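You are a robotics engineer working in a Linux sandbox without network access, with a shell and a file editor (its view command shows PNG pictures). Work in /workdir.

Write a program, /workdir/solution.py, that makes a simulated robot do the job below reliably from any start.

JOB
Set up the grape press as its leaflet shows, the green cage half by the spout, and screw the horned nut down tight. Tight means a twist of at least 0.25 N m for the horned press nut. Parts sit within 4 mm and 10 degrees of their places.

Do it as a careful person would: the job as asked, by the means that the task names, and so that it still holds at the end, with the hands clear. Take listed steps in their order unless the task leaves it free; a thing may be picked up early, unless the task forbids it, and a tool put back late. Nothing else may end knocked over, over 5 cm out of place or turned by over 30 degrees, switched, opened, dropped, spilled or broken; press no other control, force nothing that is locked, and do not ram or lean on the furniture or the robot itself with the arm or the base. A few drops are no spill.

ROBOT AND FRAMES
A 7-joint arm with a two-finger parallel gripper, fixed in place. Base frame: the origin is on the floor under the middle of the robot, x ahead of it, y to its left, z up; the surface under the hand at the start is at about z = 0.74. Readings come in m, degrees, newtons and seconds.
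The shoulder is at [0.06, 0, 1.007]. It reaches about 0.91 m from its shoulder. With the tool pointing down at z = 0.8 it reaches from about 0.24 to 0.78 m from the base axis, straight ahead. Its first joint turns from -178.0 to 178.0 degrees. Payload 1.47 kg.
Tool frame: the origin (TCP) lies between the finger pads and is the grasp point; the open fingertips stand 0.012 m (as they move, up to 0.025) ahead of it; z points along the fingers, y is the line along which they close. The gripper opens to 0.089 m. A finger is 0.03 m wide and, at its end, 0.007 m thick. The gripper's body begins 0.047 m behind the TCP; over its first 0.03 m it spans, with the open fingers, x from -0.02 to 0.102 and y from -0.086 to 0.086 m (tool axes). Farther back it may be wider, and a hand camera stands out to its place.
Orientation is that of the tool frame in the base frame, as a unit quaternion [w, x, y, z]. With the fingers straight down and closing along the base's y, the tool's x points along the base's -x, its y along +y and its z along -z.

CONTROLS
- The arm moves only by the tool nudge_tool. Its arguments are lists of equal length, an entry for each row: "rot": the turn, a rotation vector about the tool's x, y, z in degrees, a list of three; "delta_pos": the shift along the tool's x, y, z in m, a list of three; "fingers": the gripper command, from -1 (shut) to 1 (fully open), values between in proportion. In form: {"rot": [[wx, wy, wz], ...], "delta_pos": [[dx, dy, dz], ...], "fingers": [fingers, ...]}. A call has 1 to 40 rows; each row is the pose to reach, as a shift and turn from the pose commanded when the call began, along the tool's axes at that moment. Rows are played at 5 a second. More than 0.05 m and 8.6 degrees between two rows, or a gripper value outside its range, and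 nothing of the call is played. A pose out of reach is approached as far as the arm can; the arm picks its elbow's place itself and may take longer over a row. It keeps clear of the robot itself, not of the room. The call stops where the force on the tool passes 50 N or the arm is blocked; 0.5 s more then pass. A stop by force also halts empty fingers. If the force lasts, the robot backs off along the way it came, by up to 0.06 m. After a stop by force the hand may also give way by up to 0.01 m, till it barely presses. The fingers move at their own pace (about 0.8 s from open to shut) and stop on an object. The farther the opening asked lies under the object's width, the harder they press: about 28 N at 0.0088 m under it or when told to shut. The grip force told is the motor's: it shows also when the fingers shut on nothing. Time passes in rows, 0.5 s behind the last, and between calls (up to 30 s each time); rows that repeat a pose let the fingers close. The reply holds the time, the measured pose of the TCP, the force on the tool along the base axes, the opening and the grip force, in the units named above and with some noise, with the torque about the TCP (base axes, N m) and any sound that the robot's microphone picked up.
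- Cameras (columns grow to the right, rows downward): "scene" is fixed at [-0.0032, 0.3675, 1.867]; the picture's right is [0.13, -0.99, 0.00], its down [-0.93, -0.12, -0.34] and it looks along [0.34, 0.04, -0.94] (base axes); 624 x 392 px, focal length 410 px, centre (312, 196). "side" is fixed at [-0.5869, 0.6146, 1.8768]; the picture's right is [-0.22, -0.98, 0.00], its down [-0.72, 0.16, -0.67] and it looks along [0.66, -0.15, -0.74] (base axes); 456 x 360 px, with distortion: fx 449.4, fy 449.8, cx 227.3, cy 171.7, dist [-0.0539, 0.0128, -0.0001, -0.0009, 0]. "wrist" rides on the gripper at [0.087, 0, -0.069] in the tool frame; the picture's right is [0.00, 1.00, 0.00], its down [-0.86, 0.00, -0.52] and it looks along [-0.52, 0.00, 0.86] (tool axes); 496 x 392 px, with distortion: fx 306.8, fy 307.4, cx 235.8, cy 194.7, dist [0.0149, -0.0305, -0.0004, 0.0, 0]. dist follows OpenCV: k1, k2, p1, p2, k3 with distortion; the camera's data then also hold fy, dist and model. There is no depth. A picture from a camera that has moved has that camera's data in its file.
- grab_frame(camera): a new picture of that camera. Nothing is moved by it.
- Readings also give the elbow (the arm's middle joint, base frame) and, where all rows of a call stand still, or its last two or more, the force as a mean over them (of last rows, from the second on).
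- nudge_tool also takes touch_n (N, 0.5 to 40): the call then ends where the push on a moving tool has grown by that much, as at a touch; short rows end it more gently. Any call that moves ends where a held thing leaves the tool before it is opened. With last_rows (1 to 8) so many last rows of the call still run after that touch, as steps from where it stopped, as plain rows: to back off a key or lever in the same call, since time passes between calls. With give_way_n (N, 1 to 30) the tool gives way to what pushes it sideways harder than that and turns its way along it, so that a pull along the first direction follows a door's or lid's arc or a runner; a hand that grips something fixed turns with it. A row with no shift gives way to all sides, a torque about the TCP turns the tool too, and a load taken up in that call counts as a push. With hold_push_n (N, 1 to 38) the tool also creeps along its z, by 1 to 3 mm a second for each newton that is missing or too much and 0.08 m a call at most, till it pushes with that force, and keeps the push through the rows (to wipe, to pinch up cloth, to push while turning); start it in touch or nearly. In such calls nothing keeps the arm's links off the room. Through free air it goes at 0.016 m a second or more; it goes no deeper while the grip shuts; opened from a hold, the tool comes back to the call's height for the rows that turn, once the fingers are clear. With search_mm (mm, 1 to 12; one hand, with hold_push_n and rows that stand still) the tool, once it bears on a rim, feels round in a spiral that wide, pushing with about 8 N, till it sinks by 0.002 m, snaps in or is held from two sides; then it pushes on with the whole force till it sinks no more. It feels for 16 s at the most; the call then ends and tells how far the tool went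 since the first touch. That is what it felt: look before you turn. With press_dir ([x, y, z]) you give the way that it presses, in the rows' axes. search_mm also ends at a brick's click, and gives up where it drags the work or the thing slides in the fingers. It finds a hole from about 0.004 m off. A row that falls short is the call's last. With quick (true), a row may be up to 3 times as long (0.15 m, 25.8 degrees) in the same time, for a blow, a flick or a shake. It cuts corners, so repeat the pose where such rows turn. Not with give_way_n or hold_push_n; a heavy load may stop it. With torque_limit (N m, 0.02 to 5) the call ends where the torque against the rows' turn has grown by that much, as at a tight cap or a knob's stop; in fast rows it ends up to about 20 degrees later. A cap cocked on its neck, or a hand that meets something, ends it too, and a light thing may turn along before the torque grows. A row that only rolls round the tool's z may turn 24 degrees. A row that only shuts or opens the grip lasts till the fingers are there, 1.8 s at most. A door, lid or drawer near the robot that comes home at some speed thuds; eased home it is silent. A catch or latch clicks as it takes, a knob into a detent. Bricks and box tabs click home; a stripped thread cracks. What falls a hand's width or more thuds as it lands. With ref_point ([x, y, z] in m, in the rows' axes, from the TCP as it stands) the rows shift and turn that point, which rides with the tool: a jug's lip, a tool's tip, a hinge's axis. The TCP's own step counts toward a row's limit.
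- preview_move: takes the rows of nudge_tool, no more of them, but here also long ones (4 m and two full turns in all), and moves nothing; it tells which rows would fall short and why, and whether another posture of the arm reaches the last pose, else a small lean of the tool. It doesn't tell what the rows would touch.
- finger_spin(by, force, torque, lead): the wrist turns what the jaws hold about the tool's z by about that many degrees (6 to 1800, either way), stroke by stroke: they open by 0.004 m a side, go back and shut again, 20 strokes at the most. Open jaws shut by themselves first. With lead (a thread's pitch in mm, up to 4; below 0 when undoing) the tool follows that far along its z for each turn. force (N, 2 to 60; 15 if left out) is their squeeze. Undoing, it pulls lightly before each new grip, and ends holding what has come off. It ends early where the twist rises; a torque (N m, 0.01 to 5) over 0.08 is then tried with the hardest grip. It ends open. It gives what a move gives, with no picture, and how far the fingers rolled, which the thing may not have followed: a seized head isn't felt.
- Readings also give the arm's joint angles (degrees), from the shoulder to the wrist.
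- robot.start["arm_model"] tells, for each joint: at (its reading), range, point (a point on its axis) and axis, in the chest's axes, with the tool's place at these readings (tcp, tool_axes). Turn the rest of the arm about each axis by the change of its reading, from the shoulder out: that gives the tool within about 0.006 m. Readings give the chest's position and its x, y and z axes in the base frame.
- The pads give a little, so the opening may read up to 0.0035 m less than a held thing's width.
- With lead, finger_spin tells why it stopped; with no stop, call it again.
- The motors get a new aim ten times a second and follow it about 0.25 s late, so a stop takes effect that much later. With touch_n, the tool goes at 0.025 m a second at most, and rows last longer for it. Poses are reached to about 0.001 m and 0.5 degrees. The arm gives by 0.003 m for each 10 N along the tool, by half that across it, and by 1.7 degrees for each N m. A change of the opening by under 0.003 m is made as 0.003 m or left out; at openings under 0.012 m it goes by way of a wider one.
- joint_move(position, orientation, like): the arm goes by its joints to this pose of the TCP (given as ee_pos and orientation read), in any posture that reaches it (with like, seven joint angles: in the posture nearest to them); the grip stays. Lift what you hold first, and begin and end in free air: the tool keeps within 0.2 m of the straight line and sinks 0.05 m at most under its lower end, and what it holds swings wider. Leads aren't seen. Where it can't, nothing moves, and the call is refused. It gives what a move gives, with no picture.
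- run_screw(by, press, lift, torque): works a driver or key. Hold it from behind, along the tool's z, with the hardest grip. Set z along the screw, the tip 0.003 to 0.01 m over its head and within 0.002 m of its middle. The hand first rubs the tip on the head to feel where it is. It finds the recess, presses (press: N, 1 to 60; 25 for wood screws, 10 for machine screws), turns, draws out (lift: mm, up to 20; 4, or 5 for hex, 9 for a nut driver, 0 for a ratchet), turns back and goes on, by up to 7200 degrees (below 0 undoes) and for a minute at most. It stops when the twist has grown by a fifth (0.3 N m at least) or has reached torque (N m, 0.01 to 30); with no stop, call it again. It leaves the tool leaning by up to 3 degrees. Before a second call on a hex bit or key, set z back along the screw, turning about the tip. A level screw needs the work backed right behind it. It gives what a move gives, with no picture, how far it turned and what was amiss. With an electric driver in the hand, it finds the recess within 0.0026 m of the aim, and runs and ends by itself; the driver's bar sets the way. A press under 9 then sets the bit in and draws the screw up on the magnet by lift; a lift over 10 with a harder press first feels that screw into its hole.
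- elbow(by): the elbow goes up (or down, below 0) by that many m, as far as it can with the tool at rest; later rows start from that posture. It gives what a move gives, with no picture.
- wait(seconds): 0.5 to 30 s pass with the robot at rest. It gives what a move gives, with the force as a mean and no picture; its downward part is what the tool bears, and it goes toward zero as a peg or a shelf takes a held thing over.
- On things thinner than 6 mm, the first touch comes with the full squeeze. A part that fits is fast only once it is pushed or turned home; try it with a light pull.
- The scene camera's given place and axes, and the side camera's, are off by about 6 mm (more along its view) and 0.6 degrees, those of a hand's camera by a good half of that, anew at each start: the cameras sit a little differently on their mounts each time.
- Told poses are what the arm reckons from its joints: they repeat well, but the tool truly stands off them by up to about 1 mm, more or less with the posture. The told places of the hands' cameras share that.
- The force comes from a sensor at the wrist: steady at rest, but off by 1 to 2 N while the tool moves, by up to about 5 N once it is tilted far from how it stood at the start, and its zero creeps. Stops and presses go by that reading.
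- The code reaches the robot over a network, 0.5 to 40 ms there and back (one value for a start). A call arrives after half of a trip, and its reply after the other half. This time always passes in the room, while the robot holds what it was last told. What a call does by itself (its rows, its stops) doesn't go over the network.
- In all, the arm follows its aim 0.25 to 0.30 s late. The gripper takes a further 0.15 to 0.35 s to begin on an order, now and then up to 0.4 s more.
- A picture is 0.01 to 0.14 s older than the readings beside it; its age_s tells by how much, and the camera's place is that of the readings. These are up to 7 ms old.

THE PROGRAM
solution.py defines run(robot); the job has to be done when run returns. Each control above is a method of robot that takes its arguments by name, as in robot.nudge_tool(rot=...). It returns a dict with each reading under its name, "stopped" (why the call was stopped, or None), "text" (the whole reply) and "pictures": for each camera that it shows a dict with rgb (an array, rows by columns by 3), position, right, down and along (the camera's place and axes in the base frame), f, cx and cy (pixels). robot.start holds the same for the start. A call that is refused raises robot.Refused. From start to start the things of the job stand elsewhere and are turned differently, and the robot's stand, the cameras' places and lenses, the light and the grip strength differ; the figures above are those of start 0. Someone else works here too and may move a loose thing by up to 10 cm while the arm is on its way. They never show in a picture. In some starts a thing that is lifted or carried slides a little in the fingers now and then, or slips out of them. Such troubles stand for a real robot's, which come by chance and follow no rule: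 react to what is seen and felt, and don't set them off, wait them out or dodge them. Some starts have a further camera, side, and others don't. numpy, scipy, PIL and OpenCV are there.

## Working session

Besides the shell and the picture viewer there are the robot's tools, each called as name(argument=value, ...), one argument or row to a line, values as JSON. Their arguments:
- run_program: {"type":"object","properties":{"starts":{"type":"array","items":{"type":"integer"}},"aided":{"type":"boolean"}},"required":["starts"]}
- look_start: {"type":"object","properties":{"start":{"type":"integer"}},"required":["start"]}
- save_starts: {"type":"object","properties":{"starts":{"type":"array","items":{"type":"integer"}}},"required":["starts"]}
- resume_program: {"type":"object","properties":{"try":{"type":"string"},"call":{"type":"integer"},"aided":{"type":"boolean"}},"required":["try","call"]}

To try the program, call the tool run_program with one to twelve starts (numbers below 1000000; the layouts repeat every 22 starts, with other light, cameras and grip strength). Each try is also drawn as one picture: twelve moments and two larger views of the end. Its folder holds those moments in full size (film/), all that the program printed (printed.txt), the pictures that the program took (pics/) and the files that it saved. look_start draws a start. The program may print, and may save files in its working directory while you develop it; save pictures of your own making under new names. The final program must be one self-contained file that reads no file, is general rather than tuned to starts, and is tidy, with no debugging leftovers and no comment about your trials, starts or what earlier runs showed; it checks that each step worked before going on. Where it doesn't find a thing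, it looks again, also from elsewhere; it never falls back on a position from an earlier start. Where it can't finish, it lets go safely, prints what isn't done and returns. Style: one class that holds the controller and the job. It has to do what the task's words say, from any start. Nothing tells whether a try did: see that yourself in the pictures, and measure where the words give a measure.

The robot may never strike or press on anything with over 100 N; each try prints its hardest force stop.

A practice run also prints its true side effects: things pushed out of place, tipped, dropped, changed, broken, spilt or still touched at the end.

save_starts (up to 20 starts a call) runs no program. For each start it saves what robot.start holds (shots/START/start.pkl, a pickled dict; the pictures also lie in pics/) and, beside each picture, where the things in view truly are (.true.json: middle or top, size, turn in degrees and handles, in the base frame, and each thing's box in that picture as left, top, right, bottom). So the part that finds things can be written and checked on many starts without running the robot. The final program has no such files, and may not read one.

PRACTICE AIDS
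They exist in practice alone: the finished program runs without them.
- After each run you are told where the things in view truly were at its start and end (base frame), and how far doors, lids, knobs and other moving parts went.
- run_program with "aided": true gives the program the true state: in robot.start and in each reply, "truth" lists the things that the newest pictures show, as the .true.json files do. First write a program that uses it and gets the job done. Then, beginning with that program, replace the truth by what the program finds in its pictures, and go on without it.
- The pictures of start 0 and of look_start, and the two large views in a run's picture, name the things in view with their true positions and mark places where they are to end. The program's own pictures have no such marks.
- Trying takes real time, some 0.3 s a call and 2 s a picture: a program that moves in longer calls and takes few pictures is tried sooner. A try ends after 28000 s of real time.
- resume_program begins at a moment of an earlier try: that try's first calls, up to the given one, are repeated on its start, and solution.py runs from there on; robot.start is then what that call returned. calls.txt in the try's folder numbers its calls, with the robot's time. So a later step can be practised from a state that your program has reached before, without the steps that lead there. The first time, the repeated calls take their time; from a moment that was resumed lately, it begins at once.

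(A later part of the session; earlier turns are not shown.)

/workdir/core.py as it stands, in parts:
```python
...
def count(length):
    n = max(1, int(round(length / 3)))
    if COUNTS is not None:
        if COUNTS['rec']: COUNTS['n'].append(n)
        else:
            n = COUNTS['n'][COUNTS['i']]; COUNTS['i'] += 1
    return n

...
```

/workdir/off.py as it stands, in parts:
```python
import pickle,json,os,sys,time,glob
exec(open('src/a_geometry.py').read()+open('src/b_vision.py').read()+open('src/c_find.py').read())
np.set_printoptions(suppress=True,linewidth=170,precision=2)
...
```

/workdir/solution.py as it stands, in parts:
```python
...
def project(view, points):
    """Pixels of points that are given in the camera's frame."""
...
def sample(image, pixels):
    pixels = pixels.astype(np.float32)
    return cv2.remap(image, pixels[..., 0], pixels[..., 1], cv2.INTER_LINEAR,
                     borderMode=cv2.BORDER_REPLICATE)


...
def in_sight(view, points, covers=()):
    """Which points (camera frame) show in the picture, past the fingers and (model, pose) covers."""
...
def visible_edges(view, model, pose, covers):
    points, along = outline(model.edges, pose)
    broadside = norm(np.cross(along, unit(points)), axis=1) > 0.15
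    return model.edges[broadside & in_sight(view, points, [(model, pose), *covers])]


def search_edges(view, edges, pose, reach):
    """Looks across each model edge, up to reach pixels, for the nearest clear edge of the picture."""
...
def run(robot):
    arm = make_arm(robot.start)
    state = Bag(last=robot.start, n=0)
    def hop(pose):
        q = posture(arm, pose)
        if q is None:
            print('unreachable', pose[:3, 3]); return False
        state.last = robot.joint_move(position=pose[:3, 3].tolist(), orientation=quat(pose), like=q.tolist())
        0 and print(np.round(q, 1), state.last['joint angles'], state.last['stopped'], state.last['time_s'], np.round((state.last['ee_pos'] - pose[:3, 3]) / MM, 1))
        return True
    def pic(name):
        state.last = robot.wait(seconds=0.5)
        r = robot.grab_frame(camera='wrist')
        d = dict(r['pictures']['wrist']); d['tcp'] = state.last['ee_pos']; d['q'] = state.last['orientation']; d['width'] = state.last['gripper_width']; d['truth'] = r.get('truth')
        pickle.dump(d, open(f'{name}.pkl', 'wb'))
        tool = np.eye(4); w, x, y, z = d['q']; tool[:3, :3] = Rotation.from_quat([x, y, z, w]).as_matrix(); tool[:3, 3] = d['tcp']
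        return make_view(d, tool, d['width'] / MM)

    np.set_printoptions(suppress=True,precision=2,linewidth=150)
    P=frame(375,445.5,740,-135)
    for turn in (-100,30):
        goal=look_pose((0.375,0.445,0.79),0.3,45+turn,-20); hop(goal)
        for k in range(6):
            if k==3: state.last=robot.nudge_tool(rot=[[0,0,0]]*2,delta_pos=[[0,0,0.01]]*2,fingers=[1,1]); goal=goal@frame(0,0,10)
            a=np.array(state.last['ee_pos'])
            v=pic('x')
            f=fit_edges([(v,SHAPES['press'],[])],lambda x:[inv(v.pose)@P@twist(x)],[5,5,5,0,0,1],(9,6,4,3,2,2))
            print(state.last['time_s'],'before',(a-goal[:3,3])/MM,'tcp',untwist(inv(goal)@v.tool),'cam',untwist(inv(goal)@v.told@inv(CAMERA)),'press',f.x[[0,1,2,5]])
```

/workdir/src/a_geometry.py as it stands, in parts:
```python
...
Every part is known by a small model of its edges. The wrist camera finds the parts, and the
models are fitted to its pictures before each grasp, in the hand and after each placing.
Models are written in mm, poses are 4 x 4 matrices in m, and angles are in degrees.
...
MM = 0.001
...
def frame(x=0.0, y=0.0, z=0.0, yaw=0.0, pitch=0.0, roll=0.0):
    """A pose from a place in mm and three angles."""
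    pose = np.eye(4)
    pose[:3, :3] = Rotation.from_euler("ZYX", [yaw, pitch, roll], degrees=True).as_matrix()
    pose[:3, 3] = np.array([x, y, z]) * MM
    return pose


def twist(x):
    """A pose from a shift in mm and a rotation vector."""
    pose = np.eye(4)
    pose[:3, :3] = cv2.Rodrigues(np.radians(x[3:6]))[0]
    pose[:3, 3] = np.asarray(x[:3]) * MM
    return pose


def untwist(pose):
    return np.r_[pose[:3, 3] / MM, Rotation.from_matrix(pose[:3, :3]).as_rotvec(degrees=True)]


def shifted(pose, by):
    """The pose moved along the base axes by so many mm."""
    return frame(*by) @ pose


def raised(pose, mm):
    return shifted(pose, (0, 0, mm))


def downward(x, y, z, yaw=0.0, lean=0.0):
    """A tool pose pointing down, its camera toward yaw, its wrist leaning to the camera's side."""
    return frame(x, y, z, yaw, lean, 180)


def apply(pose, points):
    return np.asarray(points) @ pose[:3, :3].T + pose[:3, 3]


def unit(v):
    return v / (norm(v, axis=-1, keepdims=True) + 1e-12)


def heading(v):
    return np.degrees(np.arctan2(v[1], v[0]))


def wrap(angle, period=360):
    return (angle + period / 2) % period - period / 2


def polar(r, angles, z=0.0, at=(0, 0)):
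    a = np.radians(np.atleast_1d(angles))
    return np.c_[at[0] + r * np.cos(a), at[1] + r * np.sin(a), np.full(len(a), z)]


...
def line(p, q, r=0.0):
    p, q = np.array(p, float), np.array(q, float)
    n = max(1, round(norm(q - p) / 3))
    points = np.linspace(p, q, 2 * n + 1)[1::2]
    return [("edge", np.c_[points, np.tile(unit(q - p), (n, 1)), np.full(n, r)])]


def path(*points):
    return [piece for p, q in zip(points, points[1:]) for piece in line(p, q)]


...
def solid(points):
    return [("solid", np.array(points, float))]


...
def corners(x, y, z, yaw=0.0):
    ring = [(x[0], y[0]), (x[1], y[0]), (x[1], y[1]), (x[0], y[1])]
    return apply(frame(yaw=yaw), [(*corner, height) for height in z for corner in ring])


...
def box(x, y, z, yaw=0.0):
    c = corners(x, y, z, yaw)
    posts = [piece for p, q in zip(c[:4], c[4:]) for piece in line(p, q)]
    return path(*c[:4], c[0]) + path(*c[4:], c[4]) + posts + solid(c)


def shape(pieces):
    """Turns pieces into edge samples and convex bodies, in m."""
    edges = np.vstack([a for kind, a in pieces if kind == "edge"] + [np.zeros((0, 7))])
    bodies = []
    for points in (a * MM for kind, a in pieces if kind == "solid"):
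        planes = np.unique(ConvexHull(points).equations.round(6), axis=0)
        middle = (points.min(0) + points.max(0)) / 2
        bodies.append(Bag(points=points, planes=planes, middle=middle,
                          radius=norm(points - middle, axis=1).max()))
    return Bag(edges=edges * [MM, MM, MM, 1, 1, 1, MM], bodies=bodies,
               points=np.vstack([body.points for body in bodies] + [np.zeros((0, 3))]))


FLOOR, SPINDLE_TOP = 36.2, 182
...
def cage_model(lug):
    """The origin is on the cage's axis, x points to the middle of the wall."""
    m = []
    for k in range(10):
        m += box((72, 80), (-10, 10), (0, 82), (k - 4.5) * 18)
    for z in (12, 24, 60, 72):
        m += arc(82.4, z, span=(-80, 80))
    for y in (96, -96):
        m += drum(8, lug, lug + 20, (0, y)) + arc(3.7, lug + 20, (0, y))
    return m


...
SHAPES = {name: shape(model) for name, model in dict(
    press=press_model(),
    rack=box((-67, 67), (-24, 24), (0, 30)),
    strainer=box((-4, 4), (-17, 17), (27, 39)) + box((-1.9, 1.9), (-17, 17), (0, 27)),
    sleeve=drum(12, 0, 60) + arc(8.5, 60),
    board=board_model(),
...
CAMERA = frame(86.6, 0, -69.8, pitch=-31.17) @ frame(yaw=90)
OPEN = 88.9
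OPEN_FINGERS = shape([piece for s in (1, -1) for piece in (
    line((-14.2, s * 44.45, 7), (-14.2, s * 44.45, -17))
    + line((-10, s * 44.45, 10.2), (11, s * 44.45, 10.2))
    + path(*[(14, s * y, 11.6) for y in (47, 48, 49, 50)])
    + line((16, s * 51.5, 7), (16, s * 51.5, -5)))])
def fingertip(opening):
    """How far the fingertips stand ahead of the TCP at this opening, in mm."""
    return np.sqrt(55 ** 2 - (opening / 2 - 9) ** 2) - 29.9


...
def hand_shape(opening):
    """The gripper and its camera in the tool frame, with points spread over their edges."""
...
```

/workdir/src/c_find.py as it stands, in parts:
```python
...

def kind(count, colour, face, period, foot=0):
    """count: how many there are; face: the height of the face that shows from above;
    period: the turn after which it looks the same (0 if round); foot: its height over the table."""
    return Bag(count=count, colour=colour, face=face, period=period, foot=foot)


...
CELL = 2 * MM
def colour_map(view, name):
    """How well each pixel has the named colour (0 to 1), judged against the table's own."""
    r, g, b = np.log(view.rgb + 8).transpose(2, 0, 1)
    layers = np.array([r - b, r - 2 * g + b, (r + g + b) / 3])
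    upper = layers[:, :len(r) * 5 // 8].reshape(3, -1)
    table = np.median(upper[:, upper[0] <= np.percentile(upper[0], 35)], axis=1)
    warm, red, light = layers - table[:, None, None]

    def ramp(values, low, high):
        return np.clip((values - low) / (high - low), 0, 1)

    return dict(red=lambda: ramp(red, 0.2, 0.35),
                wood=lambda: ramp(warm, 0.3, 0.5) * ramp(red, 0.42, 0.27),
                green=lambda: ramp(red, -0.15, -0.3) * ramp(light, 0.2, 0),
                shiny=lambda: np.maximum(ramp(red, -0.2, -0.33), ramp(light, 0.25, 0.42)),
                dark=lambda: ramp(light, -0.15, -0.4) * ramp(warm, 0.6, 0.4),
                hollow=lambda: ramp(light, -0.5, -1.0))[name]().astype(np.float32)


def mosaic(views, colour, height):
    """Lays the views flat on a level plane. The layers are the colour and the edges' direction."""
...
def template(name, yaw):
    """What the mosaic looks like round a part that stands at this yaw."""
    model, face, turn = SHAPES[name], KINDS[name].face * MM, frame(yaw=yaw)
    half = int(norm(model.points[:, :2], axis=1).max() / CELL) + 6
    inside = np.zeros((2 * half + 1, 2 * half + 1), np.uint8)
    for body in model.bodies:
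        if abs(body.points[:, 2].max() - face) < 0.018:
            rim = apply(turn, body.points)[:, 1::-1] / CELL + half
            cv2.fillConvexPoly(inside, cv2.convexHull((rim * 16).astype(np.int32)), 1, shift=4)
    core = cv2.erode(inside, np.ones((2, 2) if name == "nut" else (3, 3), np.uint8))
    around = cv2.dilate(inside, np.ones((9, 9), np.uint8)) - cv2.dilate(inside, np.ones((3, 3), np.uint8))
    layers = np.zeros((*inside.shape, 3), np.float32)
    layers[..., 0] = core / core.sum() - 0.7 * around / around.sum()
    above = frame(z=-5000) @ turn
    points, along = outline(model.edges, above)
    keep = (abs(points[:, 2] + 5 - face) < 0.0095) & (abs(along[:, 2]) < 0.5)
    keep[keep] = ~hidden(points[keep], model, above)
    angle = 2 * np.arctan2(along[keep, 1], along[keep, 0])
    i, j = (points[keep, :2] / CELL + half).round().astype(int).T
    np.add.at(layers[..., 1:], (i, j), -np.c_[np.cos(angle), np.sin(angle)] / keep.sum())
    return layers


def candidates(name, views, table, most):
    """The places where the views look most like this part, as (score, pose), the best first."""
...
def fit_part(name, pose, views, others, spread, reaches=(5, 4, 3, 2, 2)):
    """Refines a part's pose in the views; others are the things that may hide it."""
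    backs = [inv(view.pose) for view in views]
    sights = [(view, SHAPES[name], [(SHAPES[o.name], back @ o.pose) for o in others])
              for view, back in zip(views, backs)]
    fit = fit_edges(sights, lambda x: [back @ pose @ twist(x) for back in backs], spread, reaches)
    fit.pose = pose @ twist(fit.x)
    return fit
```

```bash
cd /workdir && python3 - <<'EOF'
s=open('src/a_geometry.py').read()
s=s.replace('''    m = []
    for k in range(10):
        m += box((72, 80), (-10, 10), (0, 82), (k - 4.5) * 18)
''','''    m = []
    for k in range(10):
        c = corners((72, 80), (-10, 10), (0, 82), (k - 4.5) * 18)
        m += path(*c[4:], c[4]) + line(c[1], c[2]) + line(c[0], c[3]) + solid(c)
        for i in {0: (0, 1), 9: (2, 3)}.get(k, ()):
            m += line(c[i], c[i + 4])
''')
s=s.replace('''        bodies.append(Bag(points=points, planes=planes, middle=middle,
                          radius=norm(points - middle, axis=1).max()))''','''        bodies.append(Bag(points=points, planes=planes, middle=middle,
                          radius=norm(points - middle, axis=1).max()))''')
s+='''

def gap(points, things, limit=30.0, overhangs=False):
    """How near the points come to the things, in mm (below 0 inside, at most limit).

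    The room under a thing counts as taken, as it is for what comes from above, unless
    overhangs is set.
    """
    for thing in things:
        normals_of = thing.pose[:3, :3].T
        for body in thing.shape.bodies:
            middle = apply(thing.pose, body.middle)
            near = points[norm(points[:, :2] - middle[:2], axis=1) < body.radius + max(limit, 0) * MM]
            if len(near):
                normals = body.planes[:, :3] @ normals_of
                distance = (near - thing.pose[:3, 3]) @ normals.T + body.planes[:, 3]
                sides = overhangs | (normals[:, 2] > -0.7)
                limit = min(limit, distance[:, sides].max(1).min() / MM)
    return limit


# ---------------------------------------------------------------- the arm

def arm_from(start):
    model, chest = start["arm_model"], np.array(start["chest position"])
    tool = np.eye(4)
    tool[:3, :3] = Rotation.from_matrix(np.transpose(model["tool_axes"])).as_matrix()
    tool[:3, 3] = chest + model["tcp"]
    return Bag(at=np.array(model["at"]), limits=np.array(model["range"]), tool=tool,
               points=chest + model["point"], axes=unit(np.array(model["axis"])))


def bearing(arm, place):
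    return heading(place - arm.points[0])


def posture(arm, pose):
    """The joint angles, with the elbow up, that reach the pose with some reserve; else None."""
    facing = bearing(arm, pose[:3, 3])
    angles = np.array([facing, 10, 0, 80, 0, 90, wrap(facing - heading(pose[:3, 0]))])
    free = [0, 1, 3, 4, 5, 6]
    for _ in range(15):
        chain, joints = np.eye(4), []
        for point, axis, turn in zip(arm.points, arm.axes, angles - arm.at):
            joints.append((apply(chain, point), chain[:3, :3] @ axis))
            joint = twist(np.r_[0, 0, 0, axis * turn])
            joint[:3, 3] = point - joint[:3, :3] @ point
            chain = chain @ joint
        now = chain @ arm.tool
        error = np.r_[pose[:3, 3] - now[:3, 3],
                      Rotation.from_matrix(pose[:3, :3] @ now[:3, :3].T).as_rotvec()]
        if norm(error) < 1e-4:
            angles[6] = wrap(angles[6])
            inside = (angles > arm.limits[:, 0] + 8) & (angles < arm.limits[:, 1] - 8)
            return angles if inside.all() and 30 < angles[3] < 163 and angles[5] > 12 else None
        points, axes = np.array(joints)[free].transpose(1, 0, 2)
        slopes = np.c_[np.cross(axes, now[:3, 3] - points), axes].T
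        step = np.degrees(np.linalg.solve(slopes.T @ slopes + 1e-6 * np.eye(6), slopes.T @ error))
        angles[free] += step * min(1, 25 / abs(step).max())
    return None
'''
open('src/a_geometry.py','w').write(s)
s=open('src/c_find.py').read()
old=s[s.index('def kind('):s.index('CELL =')]
new='''def kind(count, colour, face, period, proof, foot=0):
    """count: how many there are; face: the height of the face that shows from above;
    period: the turn after which it looks the same (0 if round); proof: the least sum of
    likeness and edge support that counts as found; foot: its height over the table."""
    return Bag(count=count, colour=colour, face=face, period=period, proof=proof, foot=foot)


KINDS = dict(press=kind(1, "red", 46, 360, 1.9), green=kind(1, "wood", 82, 360, 1.3),
             black=kind(1, "wood", 82, 360, 1.3), board=kind(2, "wood", 14, 360, 1.75),
             block=kind(6, "wood", 24, 180, 2.05), rack=kind(1, "wood", 30, 180, 2.0),
             plate=kind(1, "red", 13, 180, 1.7), nut=kind(1, "dark", 22, 180, 1.5),
             strainer=kind(1, "shiny", 39, 180, 1.8, foot=16), pin=kind(2, "shiny", 77, 0, 1.8),
             ring=kind(1, "shiny", 9, 0, 1.9), sleeve=kind(1, "hollow", 60, 0, 1.7))
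'''
s=s.replace(old,new)
s=s.replace("if abs(body.points[:, 2].max() - face) < 0.018:","if -0.012 < body.points[:, 2].max() - face < 0.018:")
s=s.replace('''                hollow=lambda''','''                white=lambda: ramp(light, 0.3, 0.4) * ramp(warm, 0.6, 0.5),
                hollow=lambda''')
s=s.replace("[(SHAPES[o.name], back @ o.pose) for o in others]","[(o.shape, back @ o.pose) for o in others]")
s+='''

def greenness(pose, views):
    """How green the places are where the green cage half has its lugs."""
    lugs = np.vstack([polar(6, range(0, 360, 45), 65, (0, y)) for y in (96, -96)]) * MM
    values = [[0.0]]
    for view in views:
        points = apply(inv(view.pose) @ pose, lugs)
        colours = sample(colour_map(view, "green"), project(view, points)[None])[0]
        values.append(colours[in_sight(view, points)])
    return np.concatenate(values).mean()


def leaflet_shape(views, press):
    """A body round the white sheet that leans away behind the press, in the press's frame."""
    layers, low = mosaic(views, "white", press[2, 3])
    white = cv2.morphologyEx((layers[..., 0] > 0.6).astype(np.uint8), cv2.MORPH_OPEN, np.ones((5, 5)))
    cells = np.argwhere(white) * CELL + low
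    foot = apply(inv(press), np.c_[cells, np.full(len(cells), press[2, 3])]) / MM
    foot = foot[foot[:, 0] < -125]
    if len(foot) < 200:
        return None
    foot = foot[ConvexHull(foot[:, :2]).vertices]
    return shape(solid(np.r_[foot, foot + (-120, 0, 270)]))
'''
open('src/c_find.py','w').write(s)
EOF
cat > src/d_plan.py <<'EOF'


# ---------------------------------------------------------------- the leaflet's steps and the grips

def step(label, name, x=0.0, y=0.0, z=FLOOR, yaw=0.0, entry=0.0, aside=0.0):
    """A part's seat in the press's frame. entry: how far above the seat it begins to go in;
    aside: how far out along its own x it comes down before it slides home."""
    return Bag(label=label, name=name, seat=frame(x, y, z, yaw), entry=entry, aside=aside)


BOARD_TOP = FLOOR + 14
PLATE_SEAT = BOARD_TOP + 3 * 24
STEPS = [
    step("strainer in the spout", "strainer", x=118.05, entry=15),
    step("sleeve on the spindle", "sleeve", entry=SPINDLE_TOP - FLOOR),
    step("back board", "board", yaw=180, aside=4),
    step("front board", "board", aside=4),
    *[step(f"block of layer {layer + 1}", "block", *polar(27, side + 90 * layer)[0, :2],
           z=BOARD_TOP + 24 * layer, yaw=90 * layer) for layer in range(3) for side in (90, 270)],
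    step("black cage half", "black", yaw=180),
    step("green cage half", "green"),
    step("first pin", "pin", y=96, z=FLOOR + 18.4, entry=46.6),
    step("second pin", "pin", y=-96, z=FLOOR + 18.4, entry=46.6),
    step("pressure plate", "plate", z=PLATE_SEAT, yaw=90, entry=SPINDLE_TOP - PLATE_SEAT),
    step("thrust ring", "ring", z=PLATE_SEAT + 20, entry=SPINDLE_TOP - PLATE_SEAT - 20),
    step("horned nut", "nut", z=SPINDLE_TOP),
]


def grip(point, width, yaw, depth, lean=0.0, side=0.0, cost=0.0):
    """A way to hold a part: its point lies between the pads, depth behind their ends and side
    toward the camera. tool and pads are poses in the part's frame."""
    pads = downward(*point, yaw, lean)
    return Bag(tool=pads @ frame(-side, 0, depth - fingertip(width)), pads=pads, width=width,
               cost=cost + abs(lean) / 30)


def grips(name):
    """The ways to hold this part, each with a cost."""
    around, both = range(0, 360, 15), (0, 180)
    if name == "strainer":
        return [grip((0, 0, 33), 8, yaw + 90, 10) for yaw in both]
    if name == "sleeve":
        return [grip((0, 0, 50), 24, yaw, 9, lean, -4) for yaw in around for lean in (28, 33)]
    if name == "board":
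        return [grip((42, 0, 29.5), 17.6, yaw, 13 - abs(lean) / 6, lean, cost=abs(wrap(yaw)) / 90)
                for yaw in around for lean in (8, 16, -10, -20, -30, -38)]
    if name == "block":
        return [grip((*polar(out, yaw)[0, :2], 20), 24, yaw, depth - 4, lean, cost=(14 - depth) / 4)
                for yaw in both for out, lean in ((40, 0), (36, 8), (30, 16), (40, -15))
                for depth in (14, 11, 8)]
    if name in ("green", "black"):
        return [grip((*polar(76.5, a)[0, :2], 72), 11, a + 90 + yaw, 12, lean, cost=abs(a) / 18)
                for a in (0, 9, -9, 27, -27, 45, -45) for yaw in both
                for lean in (0, -15, 15, -30, 30)]
    if name == "pin":
        return [grip((0, 0, 71), 16, yaw, 7) for yaw in around]
    if name == "plate":
        return [grip((0, 0, 5), 48, yaw, 3.5) for yaw in both]
    if name == "ring":
        return [grip((0, 0, 5), 36, yaw, 3.5) for yaw in around]
    return [grip((0, 0, 12), 38, yaw, 9.5) for yaw in both]


def turns(name):
    """The turns about its own axis that leave a part looking the same."""
    return range(0, 360, KINDS[name].period or 15)
EOF
cat > src/e_job.py <<'EOF'


# ---------------------------------------------------------------- the controller and the job

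CRUISE = 235    # mm over the table at which the hand and its load clear everything
TIGHT = 0.45    # N m


class PressJob:
    def __init__(self, robot):
        self.robot = robot
        self.arm = arm_from(robot.start)
        self.take_reading(robot.start)
        self.fingers = OPEN     # the opening asked, in mm
        self.mount = CAMERA     # the wrist camera in the tool frame
        self.table = 0.74
        self.press = None
        self.things = []        # all that is known to stand on the table or in the press
        self.held = None

    # ------------------------------------------------------------ moving

    def take_reading(self, reply):
        self.reading = reply
        self.width = reply["gripper_width"] / MM
        self.tool = np.eye(4)
        self.tool[:3, :3] = Rotation.from_quat(np.roll(reply["orientation"], -1)).as_matrix()
        self.tool[:3, 3] = reply["ee_pos"]

    def call(self, control, **arguments):
        """Works a control and tells why it was stopped, if it was."""
        try:
            self.take_reading(getattr(self.robot, control)(**arguments))
        except self.robot.Refused as refusal:
            raise RuntimeError(f"{control} was refused: {refusal}") from None
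        return self.reading["stopped"]

    def play(self, poses, **options):
        """Plays tool poses as rows, counted from where the tool stands."""
        origin = self.tool
        for first in range(0, len(poses), 40):
            rows = np.array([untwist(inv(origin) @ pose) for pose in poses[first:first + 40]])
            stopped = self.call("nudge_tool", rot=rows[:, 3:].tolist(),
                                delta_pos=(rows[:, :3] * MM).tolist(),
                                fingers=[float(2 * self.fingers / OPEN - 1)] * len(rows), **options)
            if stopped:
                return stopped
            origin = poses[first + len(rows) - 1]
        return None

    def move(self, goal, stride=25.0, **options):
        """Goes straight to the goal, stride mm a row, and tells why it was stopped, if it was."""
        way = untwist(inv(self.tool) @ goal)
        n = int(max(norm(way[:3]) / stride, norm(way[3:]) / 7)) + 1
        return self.play([self.tool @ twist(way * (k + 1) / n) for k in range(n)], **options)

    def go(self, goal, stride=25.0, **options):
        """Like move, but the way has to be free."""
        stopped = self.move(goal, stride, **options)
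        if stopped or norm(self.tool[:3, 3] - goal[:3, 3]) > 6 * MM:
            raise RuntimeError(f"the hand did not get to its place ({stopped or 'out of reach'})")

    def set_fingers(self, opening):
        self.fingers = min(opening, OPEN)
        self.play([self.tool] * 4)

    def hand_points(self, pose, opening):
        return apply(pose, hand_shape(round(opening)).points)

    def load_points(self, pose):
        """Points on the hand and on what it holds, with the tool at this pose."""
        points = self.hand_points(pose, self.width)
        if self.held:
            points = np.r_[points, apply(pose @ self.held.in_hand, self.held.shape.points)]
        return points

    def aloft(self, pose):
        """The pose at cruising height over this one, drawn toward the robot if it has to be."""
        lowest = (self.load_points(pose)[:, 2].min() - self.table) / MM
        inward = polar(1, bearing(self.arm, pose[:3, 3]) + 180)[0]
        for pull in (*range(0, 200, 20), -30, -60):
            high = shifted(pose, inward * pull + (0, 0, max(0, CRUISE - lowest)))
            if posture(self.arm, high) is not None:
                return high
        return raised(pose, max(0, CRUISE - lowest))

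    def rise(self):
        high = self.aloft(self.tool)
        climb = (high[2, 3] - self.tool[2, 3]) / MM
        if climb > 5:
            self.go(high)

    def travel(self, goal):
        """Goes up, over at cruising height and feels its way down to the goal."""
        self.rise()
        high = self.aloft(goal)
        angles = posture(self.arm, high)
        if angles is None:
            raise RuntimeError("a place is out of reach")
        stopped = self.call("joint_move", position=high[:3, 3].tolist(), like=angles.tolist(),
                            orientation=np.roll(Rotation.from_matrix(high[:3, :3]).as_quat(), 1).tolist())
        if stopped:
            raise RuntimeError(f"the arm was stopped on its way ({stopped})")
        if high[2, 3] > goal[2, 3] + MM:
            self.go(goal, touch_n=10)

    # ------------------------------------------------------------ seeing

    def snap(self):
        self.call("wait", seconds=0.5)
        picture = self.robot.grab_frame(camera="wrist")["pictures"]["wrist"]
        view = make_view(picture, self.reading["ee_pos"], self.width)
        view.pose = view.tool @ self.mount
        return view

    def look_at(self, place, distance=0.36, turn=0, leans=(-31, -20, -10, 0, -42)):
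        """Takes a picture of a place from above; gives a list of the one view, or an empty one."""
        for lean in leans:
            pose = downward(0, 0, 0, bearing(self.arm, place) + turn, lean)
            camera = pose @ CAMERA
            pose[:3, 3] = place - camera[:3, 2] * distance - camera[:3, 3]
            angles = posture(self.arm, pose)
            if angles is not None and angles[3] < 152:
                self.travel(pose)
                return [self.snap()]
        return []

    def add(self, name, pose, model=None, loose=True):
        thing = Bag(name=name, pose=pose, shape=model or SHAPES[name], loose=loose)
        self.things.append(thing)
        return thing

    def forget(self, thing):
        self.things = self.others(thing)

    def others(self, thing):
        return [other for other in self.things if other is not thing]

    def find_press(self):
        """Takes hints from the fixed cameras, then looks along the table until the press shows."""
        hints = [candidates("press", [make_view(picture)], self.table, 1)[0]
                 for name, picture in self.robot.start["pictures"].items() if name != "wrist"]
        places = [pose[:3, 3] for _, pose in sorted(hints, key=lambda hint: -hint[0])]
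        start = bearing(self.arm, self.tool[:3, 3])
        places += list(polar(0.55, start + np.array([0, 35, -35, 70, -70, 105, -105]), self.table,
                             self.arm.points[0]))
        for place in places:
            for _ in range(2):
                views = self.look_at(place, 0.45)
                if not views:
                    break
                likeness, pose = candidates("press", views, self.table, 1)[0]
                centred = norm(pose[:3, 3] - place) < 0.06
                if likeness > 1.3 and centred:
                    return pose, views
                if centred or likeness < 0.6:
                    break
                place = pose[:3, 3]
        raise RuntimeError("the press base was not found")

    def calibrate(self, press, views):
        """Finds the press and the wrist camera's true mount together, from views all round."""
        for turn, lean in ((-140, 0), (-60, -35), (20, 0), (80, -31), (150, -10)):
            views += self.look_at(press[:3, 3] + (0, 0, 0.05), 0.33, turn, (lean, lean - 12))
        steady = Bag(**{**vars(views[0]), "tool": None, "tone": np.mean([v.tone for v in views], 0)})
        fingers = (steady, OPEN_FINGERS, [])
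        fit = fit_edges([fingers], lambda x: [inv(CAMERA @ twist(x))], [4, 4, 4, 0, 0, 0],
                        (24, 16, 10, 6, 4, 3, 2))
        mount = CAMERA @ twist(fit.x)
        views[0].pose = views[0].tool @ mount
        press = fit_part("press", press, views[:1], [], [8, 8, 4, 0, 0, 3], (8, 6, 4, 3, 2)).pose
        trusted = views
        for slack, reaches in ((0.1, (10, 8, 6, 4, 3, 2)), (0.4, (4, 3, 2)), (0.4, (3, 2, 2))):
            def poses(x):
                camera = mount @ twist(x[6:12])
                cameras = [shifted(view.tool @ camera, error)
                           for view, error in zip(trusted, x[12:].reshape(-1, 3))]
                return [inv(camera)] + [inv(pose) @ press @ twist(x[:6]) for pose in cameras]

            spread = [6, 6, 6, 0, 0, 3] + [2] * 3 + [0.5] * 3 + [slack] * 3 * len(trusted)
            fit = fit_edges([fingers] + [(view, SHAPES["press"], []) for view in trusted],
                            poses, spread, reaches)
            press, mount = press @ twist(fit.x[:6]), mount @ twist(fit.x[6:12])
            good = fit.support[1:] > max(0.45, 0.7 * fit.support[1:].max())
            trusted = views if len(trusted) < len(views) else [v for v, ok in zip(views, good) if ok]
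        if good.sum() < 4:
            raise RuntimeError("the pictures of the press base do not agree")
        self.mount, self.table = mount, press[2, 3]
        self.press = self.add("press", press, loose=False)
        for view in views:
            view.pose = view.tool @ mount
        return views

    def missing(self):
        known = [thing.name for thing in self.things]
        return [name for name, part in KINDS.items() if known.count(name) < part.count]

    def refit(self, thing, views, slack=2.0):
        """Fits a standing part to the views."""
        tilt = 2 if thing.name in ("pin", "strainer") else 0
        spread = [slack, slack, 0.4, tilt, tilt, slack if KINDS[thing.name].period else 0]
        return fit_part(thing.name, thing.pose, views, self.others(thing), spread)

    def detect(self, views):
        """Adds the parts that are missing so far and show in the views."""
        for name in self.missing():
            part, found = KINDS[name], []
            for likeness, pose in candidates(name, views, self.table, part.count + 3):
                if likeness < part.proof - 0.9:
                    continue
                starts = (0, 18, -18) if name in ("green", "black") else (0,)
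                fit = max((self.refit(Bag(name=name, pose=pose @ frame(yaw=yaw)), views, 3)
                           for yaw in starts), key=lambda fit: fit.mean)
                if len(starts) == 1 or (greenness(fit.pose, views) > 0.25) == (name == "green"):
                    found.append((likeness + fit.mean, fit.pose))
            core = np.vstack([(body.points + body.middle) / 2 for body in SHAPES[name].bodies])
            for proof, pose in sorted(found, key=lambda item: -item[0]):
                rivals = [thing for thing in self.things if thing.name != "rack"
                          or name not in ("pin", "strainer")]
                free = gap(apply(pose, core), rivals, overhangs=True) > 0
                if proof > part.proof and free and name in self.missing():
                    self.add(name, pose, loose=name != "rack")

    def survey(self, views):
        """Looks over the table round the press until every part is found."""
        first = [(120, -330), (-70, -330), (-90, -170), (130, -90), (140, 110), (-20, 190),
                 (-50, 350), (130, 330)]
        further = [(200, 0), (40, 500), (-180, 330), (-200, 0), (-200, -330), (40, -500)]
        for spots in (first, further):
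            for x, y in spots:
                views += self.look_at(apply(self.press.pose, (x * MM, y * MM, 0)))
            if not any(thing.name == "leaflet" for thing in self.things):
                sheet = leaflet_shape(views, self.press.pose)
                if sheet:
                    self.add("leaflet", self.press.pose, sheet, loose=False)
            self.detect(views)
            if not self.missing():
                return

    # ------------------------------------------------------------ planning

    def room(self, pose, opening, things):
        """The hand's clearance in mm at this pose and all the way up from it."""
        points = self.hand_points(pose, opening)
        if points[:, 2].min() < self.table + 0.8 * MM:
            return -1.0
        return gap(points, things, 6.0)

    def pick_plan(self, thing, way):
        """How to take the thing with this grip: the tool's pose, the opening and a cost."""
        pose, others = thing.pose @ way.tool, self.others(thing)
        if posture(self.arm, pose) is None or posture(self.arm, raised(pose, 95)) is None:
            return None
        options = []
        for play in (7, 4.5, 2.5):
            clear = min(self.room(pose, way.width + 2 * play, others),
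                        self.room(pose, way.width, others))
            options.append((min(clear, play), play))
            if clear >= play:
                break
        clear, play = max(options)
        if clear < 0.5:
            return None
        return Bag(thing=thing, way=way, pose=pose, opening=way.width + 2 * play,
                   cost=way.cost + 6 / clear)

    def place_plan(self, name, way, seat, others):
        """How to bring a part that is held with this grip to the seat: its pose there and a cost."""
        options = []
        for turn in turns(name):
            pose = seat @ frame(yaw=turn)
            angles = posture(self.arm, pose @ way.tool)
            if angles is None:
                continue
            for fudge in self.fudges(name, way, pose):
                clear = self.room(fudge @ way.tool, way.width + 4, others)
                if clear >= 0.5:
                    off = norm(untwist(inv(pose) @ fudge)) / 3
                    options.append(Bag(pose=fudge, cost=6 / clear + off + abs(angles[6]) / 200))
        return min(options, key=lambda option: option.cost, default=None)

    def fudges(self, name, way, pose):
        """Poses at or close by the seat: a block may have to leave room for the inner finger."""
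        if name != "block":
            return [pose]
        outward = np.sign(apply(inv(pose), self.press.pose[:3, 3])[1]) * -1
        end = np.sign(way.pads[0, 3])
        return [pose @ frame(0, outward * out, 0, outward * end * yaw)
                for out, yaw in ((0, 0), (0.7, 2), (1.2, 3), (1.8, 4))]

    def plan(self, task):
        """The cheapest way to take one of the loose parts of this kind to the seat."""
        seat, plans = self.press.pose @ task.seat, []
        for way in grips(task.name):
            place = self.place_plan(task.name, way, seat, self.things)
            for thing in self.things if place else []:
                pick = thing.name == task.name and thing.loose and self.pick_plan(thing, way)
                if pick:
                    pick.cost += place.cost
                    pick.seat = place.pose
                    plans.append(pick)
        return min(plans, key=lambda plan: plan.cost, default=None)

    # ------------------------------------------------------------ handling

    def hover(self, pose, things):
        """The lowest of a few heights over the pose at which the open hand has room."""
        for height in (95, 130, 170):
            if gap(self.hand_points(raised(pose, height), OPEN), things) > 12:
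                break
        return raised(pose, height)

    def grasp(self, plan):
        """Looks at the part from close by and takes it."""
        thing, way = plan.thing, plan.way
        self.travel(self.hover(plan.pose, self.things))
        self.set_fingers(OPEN)
        fit = self.refit(thing, [self.snap()])
        if fit.mean < 0.3:
            raise RuntimeError(f"the {thing.name} is not where it was")
        thing.pose = fit.pose
        pose = level(thing.pose, way.pads) @ way.tool
        self.set_fingers(plan.opening)
        self.go(raised(pose, 30), touch_n=6)
        self.go(pose, 2.5, touch_n=5)
        self.set_fingers(0)
        if not -4 < self.width - way.width < 3:
            raise RuntimeError(f"the fingers closed to {self.width:.0f} mm on the {thing.name}")
        slip = untwist(inv(self.tool @ inv(way.tool) @ way.pads) @ thing.pose @ way.pads)
        thing.in_hand = inv(way.tool) @ way.pads @ twist(slip * [1, 0, 1, 0, 1, 0]) @ inv(way.pads)
        thing.way = way
        self.held = thing
        self.forget(thing)

    def lift(self):
        """Lifts the held part, sliding it out first if it lies under the basin's rim."""
        self.go(raised(self.tool, 3), 1.5)
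        outline_points = apply(self.tool @ self.held.in_hand, self.held.shape.edges[:, :3])
        if self.held.name in ("board", "block", "plate", "ring", "nut") and gap(outline_points, [self.press]) < 2:
            ways = [polar(r, a)[0] for r in range(4, 60, 4) for a in range(0, 360, 20)]
            for way in ways:
                if gap(outline_points + way * MM, self.things) > 3:
                    self.go(shifted(self.tool, way), 3, touch_n=6)
                    break
        self.go(raised(self.tool, 45), 8)
        self.go(raised(self.tool, 45))

    def inspect(self, target):
        """Finds the held part and the target in one picture; gives the target's pose as seen."""
        thing, view = self.held, self.snap()
        back, pads = inv(view.pose), thing.way.pads
        covers = [(other.shape, back @ other.pose) for other in self.things]
        grip_pose = back @ view.tool @ thing.in_hand @ pads
        fit = fit_edges([(view, thing.shape, covers)], lambda x: [grip_pose @ twist(x) @ inv(pads)],
                        [1, 0.5, 1, 0.7, 1.5, 0.7], (8, 6, 4, 3, 2, 2))
        thing.in_hand = thing.in_hand @ pads @ twist(fit.x) @ inv(pads)
        thing.pose = view.tool @ thing.in_hand
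        return fit_part(target.name, target.pose, [view], self.others(target) + [thing],
                        [0.7, 0.7, 0.4, 0, 0, 0], (3, 2, 2)).pose

    def put(self, task, seat):
        """Brings the held part over its seat, lines it up by sight and sets it in."""
        thing = self.held
        local = inv(self.press.pose) @ seat
        self.travel(self.aloft(raised(seat, task.entry + 10) @ frame(task.aside) @ inv(thing.in_hand)))
        self.inspect(self.press)
        self.go(raised(seat, task.entry + 8) @ frame(task.aside) @ inv(thing.in_hand), touch_n=6)
        seat = self.inspect(self.press) @ local
        goal = seat @ inv(thing.in_hand)
        start = seat @ frame(task.aside) @ inv(thing.in_hand)
        self.go(raised(start, task.entry + 3), 2)
        self.go(raised(start, task.entry + 2), 2)
        if task.aside:
            self.go(raised(goal, 2), 1.5, touch_n=5)
        if task.entry:
            self.move(raised(goal, task.entry - 6), 0.7, touch_n=5)
            self.move(raised(goal, 4), 3, touch_n=8)
        self.move(raised(goal, -2), 0.6, touch_n=3)
        if self.tool[2, 3] - goal[2, 3] > 2 * MM:
            raise RuntimeError(f"the {thing.name} did not go down to its seat")

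    def release(self):
        thing, self.held = self.held, None
        thing.pose = self.tool @ thing.in_hand
        play = max((min(self.room(self.tool, thing.way.width + 2 * play, self.things), play), play)
                   for play in (2, 3.5, 6))[1]
        self.set_fingers(thing.way.width + 2 * play)
        self.things.append(thing)
        self.go(raised(self.tool, 25), 5)
        self.go(self.hover(raised(self.tool, -25), self.things))
        self.set_fingers(OPEN)
        return thing

    def fit_in(self, task):
        plan = self.plan(task)
        if plan is None:
            raise RuntimeError(f"no way was found to take the {task.name}")
        self.grasp(plan)
        self.lift()
        self.put(task, plan.seat)
        thing = self.release()
        thing.loose = False
        thing.pose = level(thing.pose, thing.way.pads)
        thing.pose[2, 3] = plan.seat[2, 3]
        thing.pose = self.refit(thing, [self.snap()]).pose

    def run(self):
        self.survey(self.calibrate(*self.find_press()))
        for task in STEPS:
            self.fit_in(task)


def run(robot):
    PressJob(robot).run()
EOF
python3 - <<'EOF'
s=open('/workdir/src/a_geometry.py').read()
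s=s.replace('''def unit(v):''','''def level(pose, about):
    """The pose set upright by a turn about one of its own places, which is given as a pose."""
    upright = frame(yaw=heading(pose[:, 0]))
    upright[:3, 3] = apply(pose, about[:3, 3]) - apply(upright, about[:3, 3])
    return upright


def unit(v):''')
open('/workdir/src/a_geometry.py','w').write(s)
EOF
cat > src/z_dev.py <<'EOF'


# ======== development wrapper (not part of the final program) ========
import pickle, time, os, traceback
np.set_printoptions(suppress=True, linewidth=200, precision=2)
_log = open('log.txt', 'w')
def log(*a): print(*a, file=_log, flush=True)
_fit_edges = fit_edges
FITS = []
def fit_edges(sights, poses, spread, reaches=(6, 4, 3, 2, 2)):
    f = _fit_edges(sights, poses, spread, reaches)
    FITS.append((sights, poses(f.x), f))
    return f
def _name(model):
    return next((k for k, v in SHAPES.items() if v is model), '?')
def _draw(view, items, f=2):
    im = (255 * (view.raw[..., ::-1] / 255.) ** 0.75).astype(np.uint8)
    im = cv2.resize(im, None, fx=f, fy=f, interpolation=cv2.INTER_CUBIC)
    for s, T, o in items:
        e = visible_edges(view, s, T, o)
        if not len(e): continue
        uv, n, off, w = search_edges(view, e, T, 2)
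        for p, a, b in zip(uv, off, w):
            cv2.circle(im, tuple(int(round(c * 16)) for c in (p + .5) * f - .5), 14, (0, 255, 0) if abs(a) < 0.9 and b > 0.4 else (255, 0, 255), -1, cv2.LINE_AA, 4)
    return im
_make_view = make_view
def make_view(picture, tcp=None, opening=None):
    v = _make_view(picture, tcp, opening); v.raw = picture['rgb']; v.picture = dict(picture); return v

class Dev(PressJob):
    n_calls = 0; n_pic = 0; last_view = None
    def rel(self, T):
        P = self.press.pose if self.press else np.eye(4)
        U = inv(P) @ T
        return f"{U[:3,3]/MM} {Rotation.from_matrix(U[:3,:3]).as_euler('ZYX',degrees=True).round(1)}"
    def call(self, control, **a):
        try:
            s = super().call(control, **a)
        finally:
            self.n_calls += 1
        r = self.reading
        opt = {k: v for k, v in a.items() if k not in ('rot', 'delta_pos', 'fingers', 'position', 'orientation', 'like', 'seconds')}
        if control != 'wait' or s:
            log(f"  {self.n_calls} {control[:5]}{len(a.get('rot',[]))} t{r['time_s']} {self.rel(self.tool)} F{r['contact_force']} M{r['moment']} w{self.width:.1f} j7 {r['joint angles'][6]}", opt or '', ('STOP ' + s) if s else '')
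        return s
    def flush(self):
        v = self.last_view
        if v is not None:
            items = [(m, T, c) for sights, poses, f in FITS[-8:] for (w, m, c), T in zip(sights, poses) if w is v]
            cv2.imwrite(f'p{self.n_pic:03d}.jpg', _draw(v, items), [1, 88])
        FITS.clear()
    def snap(self):
        self.flush()
        v = super().snap(); self.n_calls += 1; self.n_pic += 1; self.last_view = v
        state = dict(v.picture, tcp=self.reading['ee_pos'], q=self.reading['orientation'], width=self.reading['gripper_width'], mount=self.mount,
                     things=[(t.name, t.pose) for t in self.things], held=self.held and (self.held.name, self.held.in_hand, self.held.way.pads))
        pickle.dump(state, open(f'p{self.n_pic:03d}.pkl', 'wb'))
        log(f'  pic {self.n_pic}')
        return v
    def state(self):
        return dict(fingers=self.fingers, mount=self.mount, table=self.table, press=self.press, things=self.things, held=self.held, n_calls=self.n_calls, n_pic=self.n_pic)

def _wrap(name, quiet=False):
    inner = getattr(PressJob, name)
    def outer(self, *a, **k):
        t = time.process_time(); n = len(FITS)
        if not quiet: log(f'> {name}', *[getattr(x, 'label', getattr(x, 'name', '')) for x in a])
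        try:
            r = inner(self, *a, **k)
        except RuntimeError as e:
            log(f'! {name}: {e}'); raise
        REPORT.get(name, lambda *x: None)(self, a, r)
        if time.process_time() - t > 3 and name not in ('fit_in',): log(f'  ({name} took {time.process_time()-t:.1f}s cpu)')
        return r
    setattr(Dev, name, outer)
def _fits(n): return ' | '.join(f'{_name(s[0][1])} {f.mean:.2f} n{f.count.sum()} {f.x[:6]}' for s, p, f in FITS[-n:])
def _things(self):
    for t in self.things: log('   ', t.name, self.rel(t.pose), 'loose' if t.loose else '')
REPORT = dict(
    calibrate=lambda s, a, r: log('  press', s.press.pose[:3, 3] / MM, heading(s.press.pose[:, 0]).round(2), 'mount', untwist(inv(CAMERA) @ s.mount), FITS[-1][2].support),
    survey=lambda s, a, r: (_things(s), log('  missing', s.missing())),
    plan=lambda s, a, r: log('  plan', r and f'{r.thing.name} {s.rel(r.thing.pose)} pads {untwist(r.way.pads)[:3]} {Rotation.from_matrix(r.way.pads[:3,:3]).as_euler("ZYX",degrees=True)[:2]} open {r.opening} cost {r.cost:.1f} seat {s.rel(r.seat)}'),
    inspect=lambda s, a, r: log('  fits', _fits(2), '-> held', s.rel(s.held.pose)),
    refit=lambda s, a, r: len(a[1]) == 1 and log('  refit', _fits(1), '->', s.rel(r.pose)),
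)
for _n in ('calibrate', 'survey', 'plan', 'grasp', 'lift', 'put', 'release', 'fit_in'): _wrap(_n)
for _n in ('inspect', 'refit'): _wrap(_n, True)

def run(robot):
    job = Dev(robot)
    try:
        if RESUME:
            vars(job).update(pickle.loads(RESUME)); first = FIRST
            for t in job.things:
                if t.name in SHAPES: t.shape = SHAPES[t.name]
        else:
            job.survey(job.calibrate(*job.find_press())); first = 0
        for k, task in enumerate(STEPS):
            if k < first: continue
            if k >= LAST: break
            log(f'=== step {k} after call {job.n_calls}')
            pickle.dump(job.state(), open(f'state{k}.pk', 'wb'))
            job.fit_in(task)
        log(f'=== step {LAST} after call {job.n_calls}')
        pickle.dump(job.state(), open(f'state{LAST}.pk', 'wb'))
    except RuntimeError as e:
        print('failed:', e)
    finally:
        job.flush()
EOF
cat > build.py <<'EOF'
"""build.py final | dev [last] | resume RUN first [last]"""
import sys,pickle
src=''.join(open(f'/workdir/src/{n}.py').read() for n in ('a_geometry','b_vision','c_find','d_plan','e_job'))
mode=sys.argv[1]
if mode!='final':
    a=sys.argv[2:]; blob=None; first=0
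    if mode=='resume':
        blob=open(f'/workdir/runs/{a[0]}/state{a[1]}.pk','rb').read(); first=int(a[1]); a=a[2:]
        print('resume at call',pickle.loads(blob)['n_calls'])
    src+=open('/workdir/src/z_dev.py').read()+f'\nRESUME={blob!r}\nFIRST={first}\nLAST={int(a[0]) if a else 99}\n'
open('/workdir/solution.py','w').write(src)
EOF
python3 build.py dev 4 && python3 -c "
import ast;ast.parse(open('solution.py').read())"
```

```text
(no output)
```

run_program(
  starts=[7],
)

```text
start 7: the program ran to its end; ended at 142 s after 66 calls; force stops 0; side effects: wj strainer is still touched; picture: runs/011_start7/film.png
truly, at the start (base frame, m): black-banded cage half middle [0.617, 0.223, 0.781], turned -96.0 degrees; green-banded cage half middle [0.48, 0.252, 0.781], turned -100.0 degrees; half-moon board middle [0.613, -0.157, 0.756], turned -90.0 degrees; half-moon board middle [0.654, -0.402, 0.756], turned -84.0 degrees; press block middle [0.401, -0.139, 0.752], turned -23.0 degrees; press block middle [0.489, -0.199, 0.752], turned 2.0 degrees; press block middle [0.469, -0.261, 0.752], turned 13.0 degrees; press block middle [0.51, -0.321, 0.752], turned 0.0 degrees; press block middle [0.459, -0.382, 0.752], turned 5.0 degrees; press block middle [0.405, -0.457, 0.752], turned 37.0 degrees; spindle sleeve middle [0.309, -0.095, 0.77], turned -61.0 degrees; red pressure plate middle [0.332, 0.205, 0.75], turned -99.0 degrees; brass thrust ring middle [0.416, 0.073, 0.744], turned -116.0 degrees; cage pin middle [0.355, -0.251, 0.779], turned -90.0 degrees; cage pin middle [0.355, -0.294, 0.779], turned -90.0 degrees; brass spout strainer middle [0.355, -0.345, 0.775], turned 0.0 degrees
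truly, at the end (base frame, m): black-banded cage half middle [0.617, 0.223, 0.781], turned -96.0 degrees; green-banded cage half middle [0.48, 0.252, 0.781], turned -100.0 degrees; half-moon board middle [0.613, -0.157, 0.756], turned -90.0 degrees; half-moon board middle [0.654, -0.402, 0.756], turned -84.0 degrees; press block middle [0.401, -0.139, 0.752], turned -23.0 degrees; press block middle [0.489, -0.199, 0.752], turned 2.0 degrees; press block middle [0.469, -0.261, 0.752], turned 13.0 degrees; press block middle [0.51, -0.321, 0.752], turned 0.0 degrees; press block middle [0.459, -0.382, 0.752], turned 5.0 degrees; press block middle [0.405, -0.457, 0.752], turned 37.0 degrees; spindle sleeve middle [0.309, -0.095, 0.77], turned -61.0 degrees; red pressure plate middle [0.332, 0.205, 0.75], turned -99.0 degrees; brass thrust ring middle [0.416, 0.073, 0.744], turned -116.0 degrees; cage pin middle [0.355, -0.251, 0.779], turned -90.0 degrees; cage pin middle [0.355, -0.294, 0.779], turned -90.0 degrees; brass spout strainer middle [0.412, 0.0, 0.796], turned 91.0 degrees
failed: the strainer did not go down to its seat
```

```bash
cd /workdir && r=$(ls -dt runs/* | head -1) && echo $r && cut -c1-230 $r/log.txt | grep -v "joint0\|  pic" | head -120
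```

```text
runs/011_start7
> calibrate  
  press [529.3   -0.04 740.14] -179.93 mount [-1.15  0.16 -1.82  0.13  0.34  0.34] [0.97 0.9  0.79 0.89 0.85 0.87 0.81]
> survey 
    press [-0.  0.  0.] [0. 0. 0.] 
    leaflet [-0.  0.  0.] [0. 0. 0.] 
    green [  14.01 -245.78    0.18] [-10.   0.   0.] loose
    black [-123.65 -219.36    0.  ] [-5.5  0.   0. ] loose
    board [-88.67 405.    -0.2 ] [-174.4    0.     0. ] loose
    board [-48.67 156.88  -0.28] [179.9   0.    0. ] loose
    block [ 19.91 320.71   0.1 ] [179.6   0.    0. ] loose
    block [ 70.96 382.11  -0.06] [-174.7    0.     0. ] loose
    block [125.42 456.81   0.3 ] [-142.9    0.     0. ] loose
    block [128.83 138.71  -0.04] [-23.   0.   0.] loose
    block [ 41.22 198.68   0.17] [-178.1    0.     0. ] loose
    block [ 61.4  260.89   0.18] [-167.1    0.     0. ] loose
    rack [175.14 298.93   0.54] [-90.2   0.    0. ] 
    plate [ 198.6  -205.38    0.31] [-99.1   0.    0. ] loose
    nut [ 157.5  -336.77    0.18] [-96.3   0.    0. ] loose
    strainer [175.02 346.37  16.05] [-89.1   0.7  -1.6] loose
    pin [174.15 294.44   0.03] [179.9  -0.3  -1.2] loose
    pin [175.86 252.29   0.02] [179.9   0.5  -0.4] loose
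    ring [114.16 -72.97   0.01] [179.9   0.    0. ] loose
    sleeve [221.    94.9    0.07] [179.9   0.    0. ] loose
  missing []
  (survey took 30.4s cpu)
=== step 0 after call 42
> fit_in strainer in the spout
> plan strainer in the spout
  plan strainer [175.02 346.37  16.05] [-89.1   0.7  -1.6] pads [ 0.  0. 33.] [90.  0.] open 22 cost 2.4 seat [118.05   0.    36.2 ] [0. 0. 0.]
> grasp 
  44 nudge4 t105.1 [176.65 345.13 158.46] [   1.1    1.5 -179.6] F[-0.2, 0.0, 0.0] M[-0.01, -0.03, 0.0] w88.9 j7 128.0 {'touch_n': 10} 
  45 nudge4 t106.4 [176.65 345.03 158.76] [   1.1    1.5 -179.6] F[-0.1, 0.0, -0.1] M[0.01, -0.02, -0.01] w88.9 j7 128.0  
  refit strainer 0.41 n67 [ 0.83 -0.81  0.01  0.67  0.72 -0.33] -> [174.22 345.53  16.07] [-89.5   1.4  -1. ]
  48 nudge4 t109.7 [176.65 345.03 158.76] [   0.7    1.6 -179.5] F[-0.1, -0.2, -0.1] M[0.04, -0.03, -0.01] w22.4 j7 128.3  
  49 nudge3 t112.8 [175.65 344.93  93.96] [  0.7   0.  179.8] F[-0.1, 0.3, 0.2] M[-0.04, -0.02, -0.02] w22.4 j7 129.5 {'touch_n': 6} 
  50 nudge13 t116.0 [173.85 345.14  64.36] [   0.3   -0.1 -179.5] F[-0.3, 0.4, 0.3] M[-0.06, -0.04, -0.01] w22.4 j7 131.1 {'touch_n': 5} 
  51 nudge4 t117.9 [173.95 345.14  64.16] [   0.3   -0.1 -179.5] F[-0.3, 0.4, 0.3] M[-0.05, -0.04, -0.01] w8.0 j7 131.1  
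> lift
  52 nudge2 t118.9 [173.65 345.14  67.46] [   0.3   -0.1 -179.5] F[-0.7, 0.2, 0.0] M[-0.03, -0.11, -0.01] w8.0 j7 131.0  
  53 nudge6 t120.6 [173.85 345.14 112.06] [   0.3   -0.3 -179.9] F[-0.1, 0.0, -0.5] M[0.01, -0.02, -0.01] w8.0 j7 130.7  
  54 nudge2 t121.6 [173.65 345.24 157.36] [   0.3   -0.3 -179.8] F[0.1, 0.1, -0.3] M[-0.02, 0.0, -0.01] w8.0 j7 130.6  
> put strainer in the spout 
  55 nudge6 t123.3 [175.45 345.03 282.26] [   0.3   -0.3 -179.9] F[-0.1, -0.2, -0.6] M[0.05, 0.0, -0.01] w8.0 j7 130.5  
  fits strainer 0.42 n46 [-0.28  0.26 -0.2  -0.13  0.19  0.25] | press 0.83 n742 [-0.13 -0.17 -0.67  0.    0.    0.  ] -> held [117.86  -0.44 234.98] [-0.3 -0.3  0.2]
  59 nudge8 t133.9 [118.1   -0.79 107.36] [  90.4   -0.9 -179.8] F[-0.1, 0.5, -0.1] M[-0.09, -0.01, -0.02] w8.0 j7 90.7 {'touch_n': 6} 
  fits strainer 0.43 n49 [ 1.17 -0.19  0.98  0.13 -0.91 -0.05] | press 0.70 n291 [-0.35  0.03 -0.04  0.    0.    0.  ] -> held [118.09   0.6   58.6 ] [ 0.3  0.1 -0.9]
  62 nudge3 t136.1 [117.6   -2.29 102.96] [  89.9   -1.6 -180. ] F[-0.2, 0.2, -0.2] M[-0.05, -0.03, -0.01] w8.0 j7 92.5  
  63 nudge1 t136.9 [117.4   -2.69 101.76] [  90.4   -1.9 -179.8] F[0.0, 0.3, 0.1] M[-0.05, -0.03, -0.01] w8.0 j7 92.7  
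  64 nudge12 t139.8 [117.2   -1.29  94.06] [ 89.9  -1.6 179.8] F[0.0, 0.4, 0.2] M[-0.06, -0.01, -0.01] w8.0 j7 92.5 {'touch_n': 5} 
  65 nudge2 t140.8 [118.1   -2.59  88.66] [  90.6   -2.1 -179.8] F[0.5, 0.2, -0.2] M[0.0, -0.05, -0.01] w8.0 j7 92.9 {'touch_n': 8} 
  66 nudge10 t142.0 [118.    -2.39  88.66] [ 90.6  -2.1 180. ] F[0.0, 0.1, 0.5] M[-0.01, -0.01, -0.01] w8.0 j7 92.9 {'touch_n': 3} STOP stopped in row 4: the force on the tool changed by as much as was asked; the commanded pose no
! put: the strainer did not go down to its seat
! fit_in: the strainer did not go down to its seat
```

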